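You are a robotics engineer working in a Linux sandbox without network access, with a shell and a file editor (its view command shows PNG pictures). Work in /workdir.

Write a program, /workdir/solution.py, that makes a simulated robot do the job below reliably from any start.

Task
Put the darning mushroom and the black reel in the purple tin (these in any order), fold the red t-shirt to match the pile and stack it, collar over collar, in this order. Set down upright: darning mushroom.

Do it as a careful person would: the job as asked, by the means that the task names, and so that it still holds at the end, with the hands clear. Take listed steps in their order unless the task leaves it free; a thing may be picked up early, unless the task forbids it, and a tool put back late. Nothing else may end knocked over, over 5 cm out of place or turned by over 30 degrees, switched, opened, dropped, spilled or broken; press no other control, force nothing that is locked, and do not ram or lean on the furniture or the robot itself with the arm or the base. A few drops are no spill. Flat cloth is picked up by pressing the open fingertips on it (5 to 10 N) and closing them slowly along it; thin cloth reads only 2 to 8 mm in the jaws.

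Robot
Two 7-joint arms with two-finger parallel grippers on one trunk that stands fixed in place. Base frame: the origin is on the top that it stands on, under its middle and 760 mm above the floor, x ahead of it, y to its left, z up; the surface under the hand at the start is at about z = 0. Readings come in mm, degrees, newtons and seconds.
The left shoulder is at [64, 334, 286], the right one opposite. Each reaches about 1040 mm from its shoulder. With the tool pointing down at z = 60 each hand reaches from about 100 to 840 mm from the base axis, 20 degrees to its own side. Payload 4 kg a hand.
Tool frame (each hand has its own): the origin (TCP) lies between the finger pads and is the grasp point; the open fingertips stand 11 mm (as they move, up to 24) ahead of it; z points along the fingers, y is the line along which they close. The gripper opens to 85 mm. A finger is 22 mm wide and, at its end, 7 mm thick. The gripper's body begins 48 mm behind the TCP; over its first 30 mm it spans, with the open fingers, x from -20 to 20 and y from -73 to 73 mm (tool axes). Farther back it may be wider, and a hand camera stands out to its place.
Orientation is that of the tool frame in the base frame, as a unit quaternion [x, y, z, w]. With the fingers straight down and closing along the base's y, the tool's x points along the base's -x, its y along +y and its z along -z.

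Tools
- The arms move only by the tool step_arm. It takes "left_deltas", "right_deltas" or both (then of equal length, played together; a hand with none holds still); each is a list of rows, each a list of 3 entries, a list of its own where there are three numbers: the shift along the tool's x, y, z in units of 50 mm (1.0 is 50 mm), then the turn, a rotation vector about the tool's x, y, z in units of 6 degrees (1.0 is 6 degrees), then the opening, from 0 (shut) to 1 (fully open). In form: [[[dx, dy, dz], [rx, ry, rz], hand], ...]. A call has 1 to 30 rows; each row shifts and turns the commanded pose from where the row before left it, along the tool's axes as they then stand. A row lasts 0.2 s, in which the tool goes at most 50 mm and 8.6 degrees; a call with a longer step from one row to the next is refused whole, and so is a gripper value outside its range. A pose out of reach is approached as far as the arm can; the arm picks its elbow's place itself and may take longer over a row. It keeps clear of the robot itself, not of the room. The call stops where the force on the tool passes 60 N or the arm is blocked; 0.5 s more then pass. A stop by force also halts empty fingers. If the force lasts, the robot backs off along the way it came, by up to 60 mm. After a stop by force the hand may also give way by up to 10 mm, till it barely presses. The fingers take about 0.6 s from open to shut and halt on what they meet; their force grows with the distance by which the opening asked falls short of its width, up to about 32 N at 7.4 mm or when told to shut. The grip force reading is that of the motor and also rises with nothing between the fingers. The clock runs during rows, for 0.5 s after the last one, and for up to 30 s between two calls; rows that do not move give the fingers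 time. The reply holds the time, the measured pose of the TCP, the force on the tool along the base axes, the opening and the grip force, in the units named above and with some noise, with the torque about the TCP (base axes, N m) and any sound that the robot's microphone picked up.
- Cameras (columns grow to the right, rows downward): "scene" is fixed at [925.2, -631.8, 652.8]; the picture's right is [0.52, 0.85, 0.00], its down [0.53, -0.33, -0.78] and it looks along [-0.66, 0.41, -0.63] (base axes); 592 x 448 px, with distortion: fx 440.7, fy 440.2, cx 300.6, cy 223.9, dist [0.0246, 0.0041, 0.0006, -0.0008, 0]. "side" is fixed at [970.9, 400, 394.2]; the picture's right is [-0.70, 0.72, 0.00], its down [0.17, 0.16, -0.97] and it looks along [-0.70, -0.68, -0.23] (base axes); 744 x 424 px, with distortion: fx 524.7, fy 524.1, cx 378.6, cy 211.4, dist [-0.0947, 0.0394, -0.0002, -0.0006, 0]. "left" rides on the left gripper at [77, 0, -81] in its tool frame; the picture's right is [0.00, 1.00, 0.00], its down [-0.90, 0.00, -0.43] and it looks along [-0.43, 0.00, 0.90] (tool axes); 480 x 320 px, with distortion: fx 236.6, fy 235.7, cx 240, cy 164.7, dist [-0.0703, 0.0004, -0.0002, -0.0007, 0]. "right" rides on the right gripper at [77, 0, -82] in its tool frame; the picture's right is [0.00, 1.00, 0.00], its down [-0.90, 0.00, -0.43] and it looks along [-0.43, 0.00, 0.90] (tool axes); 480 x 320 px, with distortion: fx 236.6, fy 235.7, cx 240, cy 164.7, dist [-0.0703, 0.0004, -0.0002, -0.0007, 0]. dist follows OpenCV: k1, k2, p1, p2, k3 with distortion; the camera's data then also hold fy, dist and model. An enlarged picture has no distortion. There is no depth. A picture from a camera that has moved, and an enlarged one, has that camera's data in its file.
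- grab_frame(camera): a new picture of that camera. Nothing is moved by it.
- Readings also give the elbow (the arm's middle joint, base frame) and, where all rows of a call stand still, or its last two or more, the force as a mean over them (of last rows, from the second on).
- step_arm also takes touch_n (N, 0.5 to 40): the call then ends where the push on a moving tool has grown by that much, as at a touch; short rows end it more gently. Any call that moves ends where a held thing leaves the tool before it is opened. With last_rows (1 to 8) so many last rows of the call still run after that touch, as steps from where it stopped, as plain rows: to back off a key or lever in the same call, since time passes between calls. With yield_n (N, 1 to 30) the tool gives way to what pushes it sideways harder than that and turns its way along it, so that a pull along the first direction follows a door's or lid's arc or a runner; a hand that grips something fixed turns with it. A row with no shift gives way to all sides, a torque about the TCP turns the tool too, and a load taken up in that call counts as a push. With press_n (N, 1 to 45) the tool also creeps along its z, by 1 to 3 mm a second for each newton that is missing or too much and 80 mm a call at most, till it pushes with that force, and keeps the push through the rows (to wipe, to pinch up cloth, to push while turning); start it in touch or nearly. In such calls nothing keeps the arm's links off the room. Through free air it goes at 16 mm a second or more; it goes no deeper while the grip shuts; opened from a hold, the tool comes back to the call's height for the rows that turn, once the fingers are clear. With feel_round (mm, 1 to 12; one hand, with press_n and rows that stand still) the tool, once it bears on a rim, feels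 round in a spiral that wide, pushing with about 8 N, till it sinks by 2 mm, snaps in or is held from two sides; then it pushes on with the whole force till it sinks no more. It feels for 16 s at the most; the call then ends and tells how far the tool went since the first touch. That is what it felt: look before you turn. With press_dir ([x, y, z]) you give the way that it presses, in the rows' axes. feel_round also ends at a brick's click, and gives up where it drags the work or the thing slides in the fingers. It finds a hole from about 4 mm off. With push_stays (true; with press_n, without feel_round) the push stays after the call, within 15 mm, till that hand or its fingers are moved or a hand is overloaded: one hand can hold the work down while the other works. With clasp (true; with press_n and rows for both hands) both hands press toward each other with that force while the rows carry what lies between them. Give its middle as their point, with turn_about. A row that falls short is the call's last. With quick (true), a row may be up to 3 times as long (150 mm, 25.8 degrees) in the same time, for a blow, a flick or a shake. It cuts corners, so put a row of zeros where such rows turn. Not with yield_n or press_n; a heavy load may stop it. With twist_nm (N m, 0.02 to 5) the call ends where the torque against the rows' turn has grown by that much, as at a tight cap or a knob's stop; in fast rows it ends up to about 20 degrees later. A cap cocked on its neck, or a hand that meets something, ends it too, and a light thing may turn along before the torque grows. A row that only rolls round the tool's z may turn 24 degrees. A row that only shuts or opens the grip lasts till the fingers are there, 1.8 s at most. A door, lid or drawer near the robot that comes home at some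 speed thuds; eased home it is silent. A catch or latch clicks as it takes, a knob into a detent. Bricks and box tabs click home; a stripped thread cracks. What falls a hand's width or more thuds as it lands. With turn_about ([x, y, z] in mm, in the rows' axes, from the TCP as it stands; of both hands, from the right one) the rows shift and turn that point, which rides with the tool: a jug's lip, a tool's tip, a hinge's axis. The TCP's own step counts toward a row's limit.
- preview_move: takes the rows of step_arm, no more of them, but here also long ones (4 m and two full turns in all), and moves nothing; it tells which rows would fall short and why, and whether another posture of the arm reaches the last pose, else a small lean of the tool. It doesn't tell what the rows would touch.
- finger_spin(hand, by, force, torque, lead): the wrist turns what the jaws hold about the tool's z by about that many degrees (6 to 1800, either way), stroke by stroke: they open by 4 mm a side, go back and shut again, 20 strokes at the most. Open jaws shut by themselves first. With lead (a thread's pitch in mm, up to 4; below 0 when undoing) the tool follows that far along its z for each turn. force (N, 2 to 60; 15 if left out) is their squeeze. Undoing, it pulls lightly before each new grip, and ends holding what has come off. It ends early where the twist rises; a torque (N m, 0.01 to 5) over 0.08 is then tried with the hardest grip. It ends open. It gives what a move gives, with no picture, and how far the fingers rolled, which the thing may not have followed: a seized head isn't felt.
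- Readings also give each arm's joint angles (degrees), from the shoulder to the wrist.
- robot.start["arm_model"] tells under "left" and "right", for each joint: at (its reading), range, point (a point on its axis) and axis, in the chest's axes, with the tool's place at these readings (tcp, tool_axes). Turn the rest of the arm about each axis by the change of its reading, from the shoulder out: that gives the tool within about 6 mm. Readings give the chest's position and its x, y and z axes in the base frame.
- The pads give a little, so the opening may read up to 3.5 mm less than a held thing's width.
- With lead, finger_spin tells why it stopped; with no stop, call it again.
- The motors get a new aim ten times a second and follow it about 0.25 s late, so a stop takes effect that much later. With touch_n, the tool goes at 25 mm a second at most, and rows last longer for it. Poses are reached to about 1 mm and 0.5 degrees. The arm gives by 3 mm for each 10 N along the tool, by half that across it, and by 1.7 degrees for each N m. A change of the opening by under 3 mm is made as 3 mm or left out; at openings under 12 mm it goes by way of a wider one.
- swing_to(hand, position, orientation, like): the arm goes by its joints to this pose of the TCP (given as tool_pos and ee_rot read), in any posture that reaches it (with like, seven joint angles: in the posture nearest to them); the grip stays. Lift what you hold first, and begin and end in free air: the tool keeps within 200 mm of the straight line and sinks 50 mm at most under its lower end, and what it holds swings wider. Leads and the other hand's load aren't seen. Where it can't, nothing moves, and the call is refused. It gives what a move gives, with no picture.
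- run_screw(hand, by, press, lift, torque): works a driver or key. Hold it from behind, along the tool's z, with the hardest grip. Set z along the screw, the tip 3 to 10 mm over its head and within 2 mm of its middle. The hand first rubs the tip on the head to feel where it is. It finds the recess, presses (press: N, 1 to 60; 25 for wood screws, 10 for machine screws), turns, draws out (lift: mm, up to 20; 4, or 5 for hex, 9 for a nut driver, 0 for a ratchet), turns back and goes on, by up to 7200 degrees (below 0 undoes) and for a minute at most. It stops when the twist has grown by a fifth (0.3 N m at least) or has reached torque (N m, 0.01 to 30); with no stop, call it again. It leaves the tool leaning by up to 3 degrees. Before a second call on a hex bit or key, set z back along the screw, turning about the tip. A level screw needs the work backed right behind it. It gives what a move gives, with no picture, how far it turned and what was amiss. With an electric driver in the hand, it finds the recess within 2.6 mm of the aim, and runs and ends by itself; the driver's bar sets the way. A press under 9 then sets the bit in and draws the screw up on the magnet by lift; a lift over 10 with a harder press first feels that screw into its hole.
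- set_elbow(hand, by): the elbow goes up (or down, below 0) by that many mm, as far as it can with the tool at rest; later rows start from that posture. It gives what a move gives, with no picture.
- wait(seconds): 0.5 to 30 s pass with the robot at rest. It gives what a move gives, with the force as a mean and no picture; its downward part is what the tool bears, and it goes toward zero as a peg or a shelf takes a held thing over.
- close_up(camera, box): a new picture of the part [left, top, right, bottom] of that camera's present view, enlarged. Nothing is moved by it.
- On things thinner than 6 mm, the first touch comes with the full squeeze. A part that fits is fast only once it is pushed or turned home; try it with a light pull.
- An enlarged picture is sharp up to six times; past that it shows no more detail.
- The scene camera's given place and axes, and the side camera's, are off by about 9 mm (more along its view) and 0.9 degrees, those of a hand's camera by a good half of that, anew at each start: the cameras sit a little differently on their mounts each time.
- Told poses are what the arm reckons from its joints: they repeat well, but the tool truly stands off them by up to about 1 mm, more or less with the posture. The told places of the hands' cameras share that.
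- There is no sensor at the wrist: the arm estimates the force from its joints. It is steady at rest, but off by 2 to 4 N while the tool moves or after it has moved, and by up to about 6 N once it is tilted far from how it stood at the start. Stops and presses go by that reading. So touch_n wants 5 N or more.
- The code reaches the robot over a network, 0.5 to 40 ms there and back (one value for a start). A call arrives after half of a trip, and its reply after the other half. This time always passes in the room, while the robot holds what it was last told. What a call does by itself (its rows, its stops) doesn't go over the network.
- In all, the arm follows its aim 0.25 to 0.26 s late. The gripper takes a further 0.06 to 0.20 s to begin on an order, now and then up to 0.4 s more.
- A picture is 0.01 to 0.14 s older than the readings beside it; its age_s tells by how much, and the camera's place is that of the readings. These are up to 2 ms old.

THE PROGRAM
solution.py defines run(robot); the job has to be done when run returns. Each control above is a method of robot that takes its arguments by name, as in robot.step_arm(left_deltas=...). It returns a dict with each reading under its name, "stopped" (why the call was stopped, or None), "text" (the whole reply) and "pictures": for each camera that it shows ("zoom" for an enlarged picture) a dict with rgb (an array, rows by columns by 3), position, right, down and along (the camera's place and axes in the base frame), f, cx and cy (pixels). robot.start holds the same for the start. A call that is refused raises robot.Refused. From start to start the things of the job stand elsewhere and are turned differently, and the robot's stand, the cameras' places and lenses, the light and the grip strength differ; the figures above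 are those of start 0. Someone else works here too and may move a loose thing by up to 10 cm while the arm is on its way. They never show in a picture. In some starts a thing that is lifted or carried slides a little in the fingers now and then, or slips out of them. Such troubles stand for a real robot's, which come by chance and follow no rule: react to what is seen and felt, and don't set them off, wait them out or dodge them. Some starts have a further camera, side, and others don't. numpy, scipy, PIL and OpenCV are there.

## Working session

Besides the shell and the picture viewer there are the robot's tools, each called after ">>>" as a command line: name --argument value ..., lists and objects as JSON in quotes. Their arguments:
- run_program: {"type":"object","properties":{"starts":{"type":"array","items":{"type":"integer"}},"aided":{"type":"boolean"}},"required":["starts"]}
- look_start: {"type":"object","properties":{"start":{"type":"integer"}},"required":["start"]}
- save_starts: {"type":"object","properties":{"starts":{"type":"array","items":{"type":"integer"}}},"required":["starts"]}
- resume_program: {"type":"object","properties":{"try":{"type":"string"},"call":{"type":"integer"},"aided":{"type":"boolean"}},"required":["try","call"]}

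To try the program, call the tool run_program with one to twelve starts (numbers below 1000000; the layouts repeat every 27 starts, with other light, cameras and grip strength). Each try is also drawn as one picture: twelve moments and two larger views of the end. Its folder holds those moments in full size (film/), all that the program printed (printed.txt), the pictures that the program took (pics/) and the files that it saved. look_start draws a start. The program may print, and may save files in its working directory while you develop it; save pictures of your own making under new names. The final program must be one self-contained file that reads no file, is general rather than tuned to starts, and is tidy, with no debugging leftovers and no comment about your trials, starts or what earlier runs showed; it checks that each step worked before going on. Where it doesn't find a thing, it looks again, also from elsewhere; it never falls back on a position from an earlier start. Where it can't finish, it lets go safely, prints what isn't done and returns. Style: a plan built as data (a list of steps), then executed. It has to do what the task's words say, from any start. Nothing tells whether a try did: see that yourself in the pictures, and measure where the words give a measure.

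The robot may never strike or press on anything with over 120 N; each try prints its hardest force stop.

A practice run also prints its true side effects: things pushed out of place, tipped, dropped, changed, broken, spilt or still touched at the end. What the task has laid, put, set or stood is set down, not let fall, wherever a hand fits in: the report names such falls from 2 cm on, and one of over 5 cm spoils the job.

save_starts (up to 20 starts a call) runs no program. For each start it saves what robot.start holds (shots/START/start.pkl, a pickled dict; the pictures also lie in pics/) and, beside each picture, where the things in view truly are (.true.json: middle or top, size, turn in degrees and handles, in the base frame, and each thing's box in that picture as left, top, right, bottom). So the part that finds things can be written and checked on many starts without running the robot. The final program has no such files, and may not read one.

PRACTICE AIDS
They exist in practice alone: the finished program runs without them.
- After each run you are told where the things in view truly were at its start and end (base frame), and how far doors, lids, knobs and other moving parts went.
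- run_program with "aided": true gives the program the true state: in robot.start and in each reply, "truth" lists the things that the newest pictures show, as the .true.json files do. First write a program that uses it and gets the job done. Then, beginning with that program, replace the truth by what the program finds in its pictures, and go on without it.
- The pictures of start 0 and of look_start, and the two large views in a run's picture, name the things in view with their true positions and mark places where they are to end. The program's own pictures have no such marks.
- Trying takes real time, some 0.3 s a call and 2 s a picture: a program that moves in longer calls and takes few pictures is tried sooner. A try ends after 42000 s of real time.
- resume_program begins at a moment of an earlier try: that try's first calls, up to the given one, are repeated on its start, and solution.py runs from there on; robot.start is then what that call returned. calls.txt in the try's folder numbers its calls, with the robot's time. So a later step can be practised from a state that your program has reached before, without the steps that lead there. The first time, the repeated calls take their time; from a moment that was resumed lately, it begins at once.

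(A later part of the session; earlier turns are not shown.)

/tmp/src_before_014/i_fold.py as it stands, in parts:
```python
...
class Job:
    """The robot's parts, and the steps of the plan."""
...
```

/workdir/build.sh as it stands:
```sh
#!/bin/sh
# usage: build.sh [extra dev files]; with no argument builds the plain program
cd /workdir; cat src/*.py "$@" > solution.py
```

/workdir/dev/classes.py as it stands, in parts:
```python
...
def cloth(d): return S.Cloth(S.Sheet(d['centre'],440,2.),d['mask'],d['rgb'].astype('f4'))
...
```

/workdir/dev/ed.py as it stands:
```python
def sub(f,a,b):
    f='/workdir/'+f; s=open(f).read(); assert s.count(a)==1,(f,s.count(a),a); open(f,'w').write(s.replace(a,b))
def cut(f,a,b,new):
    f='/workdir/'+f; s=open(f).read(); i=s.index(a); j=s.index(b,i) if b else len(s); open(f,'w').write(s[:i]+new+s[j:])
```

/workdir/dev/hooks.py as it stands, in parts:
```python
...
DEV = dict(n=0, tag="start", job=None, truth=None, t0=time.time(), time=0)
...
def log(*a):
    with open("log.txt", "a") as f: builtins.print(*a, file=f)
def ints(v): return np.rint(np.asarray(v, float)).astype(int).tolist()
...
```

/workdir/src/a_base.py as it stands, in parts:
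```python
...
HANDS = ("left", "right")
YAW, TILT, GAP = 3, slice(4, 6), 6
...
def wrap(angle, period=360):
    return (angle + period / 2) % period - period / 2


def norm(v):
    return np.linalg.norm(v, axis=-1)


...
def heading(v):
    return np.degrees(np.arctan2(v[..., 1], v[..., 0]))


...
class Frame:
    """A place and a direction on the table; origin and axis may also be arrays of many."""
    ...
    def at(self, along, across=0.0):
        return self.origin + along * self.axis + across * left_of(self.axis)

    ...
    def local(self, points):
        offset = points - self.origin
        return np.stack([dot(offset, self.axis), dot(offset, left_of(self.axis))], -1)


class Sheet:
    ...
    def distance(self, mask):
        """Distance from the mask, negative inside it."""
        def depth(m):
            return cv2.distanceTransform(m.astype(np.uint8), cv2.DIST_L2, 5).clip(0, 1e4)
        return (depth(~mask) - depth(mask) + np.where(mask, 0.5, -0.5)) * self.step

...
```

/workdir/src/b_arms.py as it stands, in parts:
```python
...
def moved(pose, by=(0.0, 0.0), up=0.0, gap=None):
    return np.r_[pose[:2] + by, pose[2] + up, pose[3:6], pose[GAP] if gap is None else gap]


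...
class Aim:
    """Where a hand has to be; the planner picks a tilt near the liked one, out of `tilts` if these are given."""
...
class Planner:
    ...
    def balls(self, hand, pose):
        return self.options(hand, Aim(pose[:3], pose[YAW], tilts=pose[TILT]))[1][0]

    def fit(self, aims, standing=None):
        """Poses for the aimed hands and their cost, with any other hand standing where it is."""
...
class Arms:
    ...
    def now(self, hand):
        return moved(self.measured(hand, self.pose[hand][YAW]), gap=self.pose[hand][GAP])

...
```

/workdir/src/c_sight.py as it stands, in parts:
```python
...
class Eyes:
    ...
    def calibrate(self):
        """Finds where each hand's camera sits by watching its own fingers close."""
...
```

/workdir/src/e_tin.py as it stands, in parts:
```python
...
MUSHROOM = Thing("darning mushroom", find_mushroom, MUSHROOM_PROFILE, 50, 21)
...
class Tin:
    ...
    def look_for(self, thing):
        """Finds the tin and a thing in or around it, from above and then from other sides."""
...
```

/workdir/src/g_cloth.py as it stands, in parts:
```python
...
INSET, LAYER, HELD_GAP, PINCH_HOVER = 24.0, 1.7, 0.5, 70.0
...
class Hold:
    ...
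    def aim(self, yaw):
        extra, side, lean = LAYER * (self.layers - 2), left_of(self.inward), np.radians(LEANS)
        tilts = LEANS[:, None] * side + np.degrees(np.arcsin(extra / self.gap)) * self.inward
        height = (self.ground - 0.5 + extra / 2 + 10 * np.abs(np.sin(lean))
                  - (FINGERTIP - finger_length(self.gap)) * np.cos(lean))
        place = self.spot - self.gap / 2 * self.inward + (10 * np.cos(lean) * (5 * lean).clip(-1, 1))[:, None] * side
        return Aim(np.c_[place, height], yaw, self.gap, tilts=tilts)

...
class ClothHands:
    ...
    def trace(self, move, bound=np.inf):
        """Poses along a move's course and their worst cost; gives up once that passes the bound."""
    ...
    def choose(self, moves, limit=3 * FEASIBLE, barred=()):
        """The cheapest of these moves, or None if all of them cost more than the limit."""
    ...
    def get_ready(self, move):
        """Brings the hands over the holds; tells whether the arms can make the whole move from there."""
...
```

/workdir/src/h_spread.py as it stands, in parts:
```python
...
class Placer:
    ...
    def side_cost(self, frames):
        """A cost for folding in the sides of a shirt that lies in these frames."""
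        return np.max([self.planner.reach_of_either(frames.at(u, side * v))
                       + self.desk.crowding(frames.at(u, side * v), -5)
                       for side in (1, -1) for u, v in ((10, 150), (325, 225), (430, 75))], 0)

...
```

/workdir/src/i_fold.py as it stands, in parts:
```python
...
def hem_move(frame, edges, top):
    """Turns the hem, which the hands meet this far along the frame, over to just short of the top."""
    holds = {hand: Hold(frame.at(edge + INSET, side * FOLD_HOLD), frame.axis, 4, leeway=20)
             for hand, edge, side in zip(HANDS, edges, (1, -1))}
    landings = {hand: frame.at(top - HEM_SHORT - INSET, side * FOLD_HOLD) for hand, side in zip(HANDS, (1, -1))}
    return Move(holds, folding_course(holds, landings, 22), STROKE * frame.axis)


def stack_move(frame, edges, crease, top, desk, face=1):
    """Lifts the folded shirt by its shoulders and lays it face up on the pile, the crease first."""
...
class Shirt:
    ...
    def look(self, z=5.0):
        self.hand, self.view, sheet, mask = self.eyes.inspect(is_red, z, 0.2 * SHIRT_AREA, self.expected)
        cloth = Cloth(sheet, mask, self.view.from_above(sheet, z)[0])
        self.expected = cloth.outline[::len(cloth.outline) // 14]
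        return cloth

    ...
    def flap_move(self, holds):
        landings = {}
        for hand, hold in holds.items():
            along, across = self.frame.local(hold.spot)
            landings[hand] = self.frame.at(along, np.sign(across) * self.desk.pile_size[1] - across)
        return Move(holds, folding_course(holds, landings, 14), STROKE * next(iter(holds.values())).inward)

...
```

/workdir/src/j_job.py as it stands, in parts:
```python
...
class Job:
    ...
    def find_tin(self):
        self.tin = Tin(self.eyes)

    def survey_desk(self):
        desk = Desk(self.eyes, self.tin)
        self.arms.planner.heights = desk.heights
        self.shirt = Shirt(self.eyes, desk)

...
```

View /workdir/view/a.png

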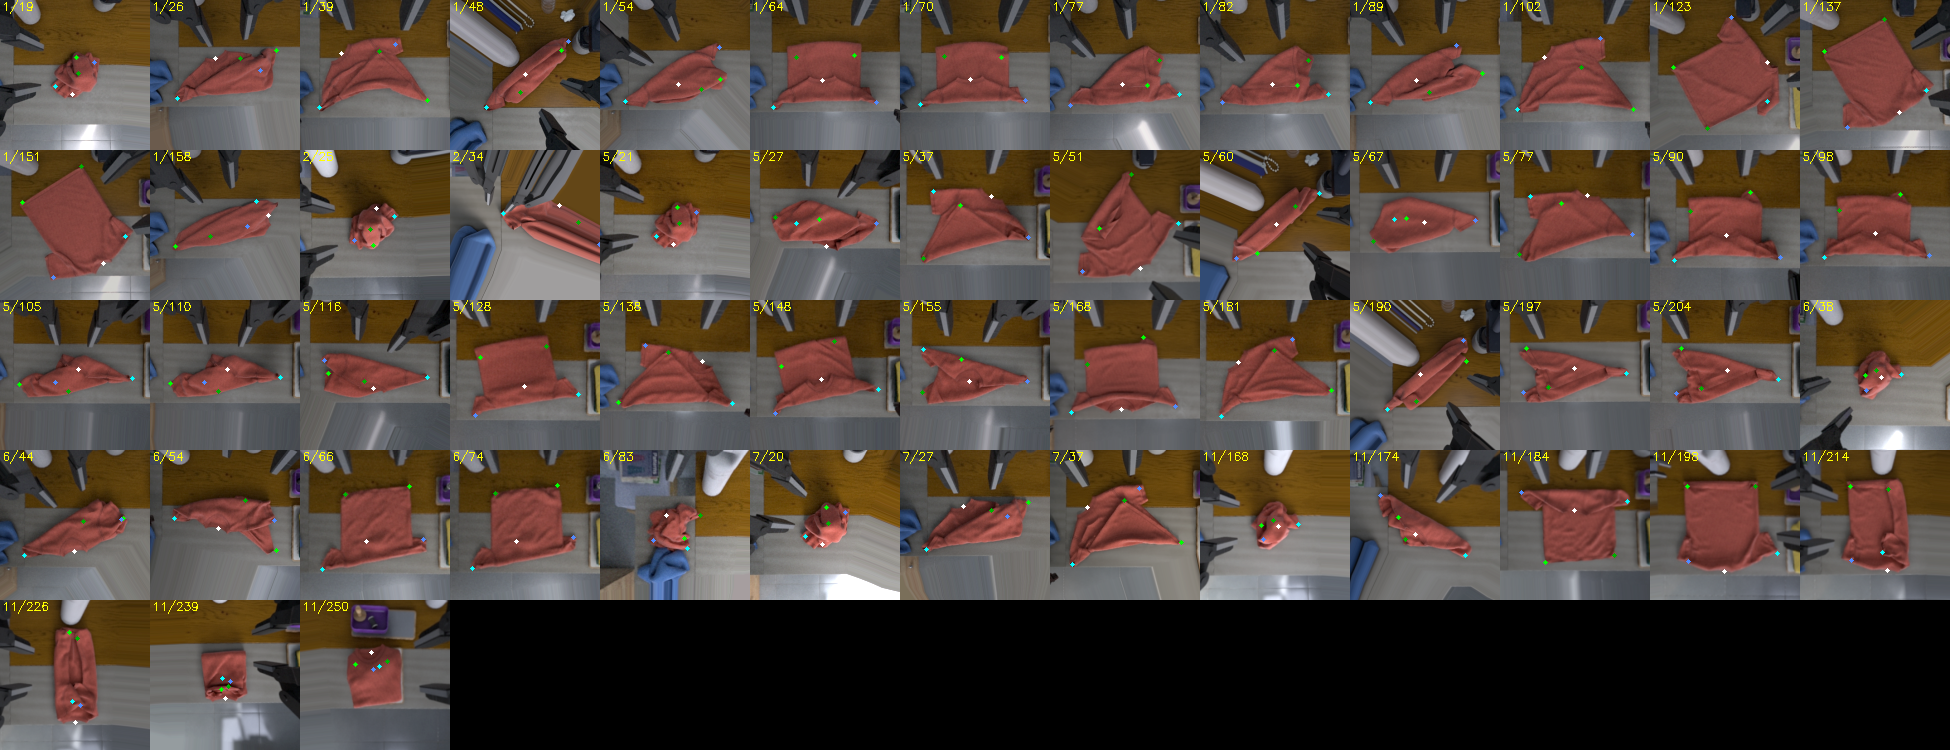

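```bash
cd /workdir && python3 - <<'E'
import sys; sys.path.insert(0,'dev')
from ed import *
sub('src/i_fold.py','''        landings = {}
        for hand, hold in holds.items():
            along, across = self.frame.local(hold.spot)
            landings[hand] = self.frame.at(along, np.sign(across) * self.desk.pile_size[1] - across)
''','''        landings, crease = {}, self.desk.pile_size[1] / 2
        for hand, hold in holds.items():
            along, across = self.frame.local(hold.spot)
            landings[hand] = self.frame.at(along, np.sign(across) * (crease - max(abs(across) - crease, 16)))
''')
E
cat > dev/e5.py <<'E'

def experiment(robot):
    job = Job(robot)
    job.eyes.calibrate(); job.find_tin(); job.tin.look_for(MUSHROOM); job.survey_desk()
    sh = job.shirt; H = sh.hands; P = sh.spreader.placer; desk = sh.desk; cloth = sh.look(20)
    rng = np.random.default_rng(int(abs(robot.start["left_tool_pos"][0] * 100 + robot.start["pictures"]["scene"]["position"][0] * 10)))
    frames = P.frames; cost = P.side_cost(frames)
    turn = np.abs(wrap(heading(frames.axis) - heading(desk.pile.axis)))
    ids = rng.permutation(np.nonzero((cost < 3) & (turn < 65))[0]); n = 0; t0 = time.time()
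    for k in ids[:150]:
        fr = Frame(frames.origin[k], frames.axis[k])
        kind = "hem" if rng.random() < .7 else "stack"
        DEV["tag"] = "rate"
        m = H.choose([hem_move(fr, (0, 0), 440) if kind == "hem" else stack_move(fr, (433, 433), 212, 440, desk)], 70)
        DEV["tag"] = "x"
        if m is None or m.cost < 6 or min(cloth.distance(h.spot) for h in m.holds.values()) < 15: continue
        aims = {h: o.aim(m.yaws[h]) for h, o in m.holds.items()}
        b = {h: job.arms.planner.balls(h, p) for h, p in m.pinches.items()}
        clash = job.arms.planner.clash(b["left"][None], b["right"])[0]
        own = [job.arms.planner.fit({h: Aim(p[:3], p[YAW], tilts=p[TILT])})[1] for h, p in m.pinches.items()]
        log("CASE", kind, ints(desk.pile.local(fr.origin) + [404, 280]), ints(wrap(heading(fr.axis) - heading(desk.pile.axis))), f"cost {m.cost:.1f} clash {clash:.1f} own {own[0]:.1f} {own[1]:.1f} path {H.trace(m)[1]:.1f}", {h: ints(p) for h, p in m.pinches.items()})
        try: ok = H.get_ready(m)
        except Trouble as e: ok = str(e)
        log("RESULT", ok, "err", [ints(norm(job.arms.now(h)[:3] - moved(m.pinches[h], up=PINCH_HOVER)[:3])) for h in HANDS])
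        n += 1
        if n >= 14 or time.time() - t0 > 800: break
_run = experiment
E
./build.sh dev/hooks.py dev/e5.py
```

```text
(no output)
```

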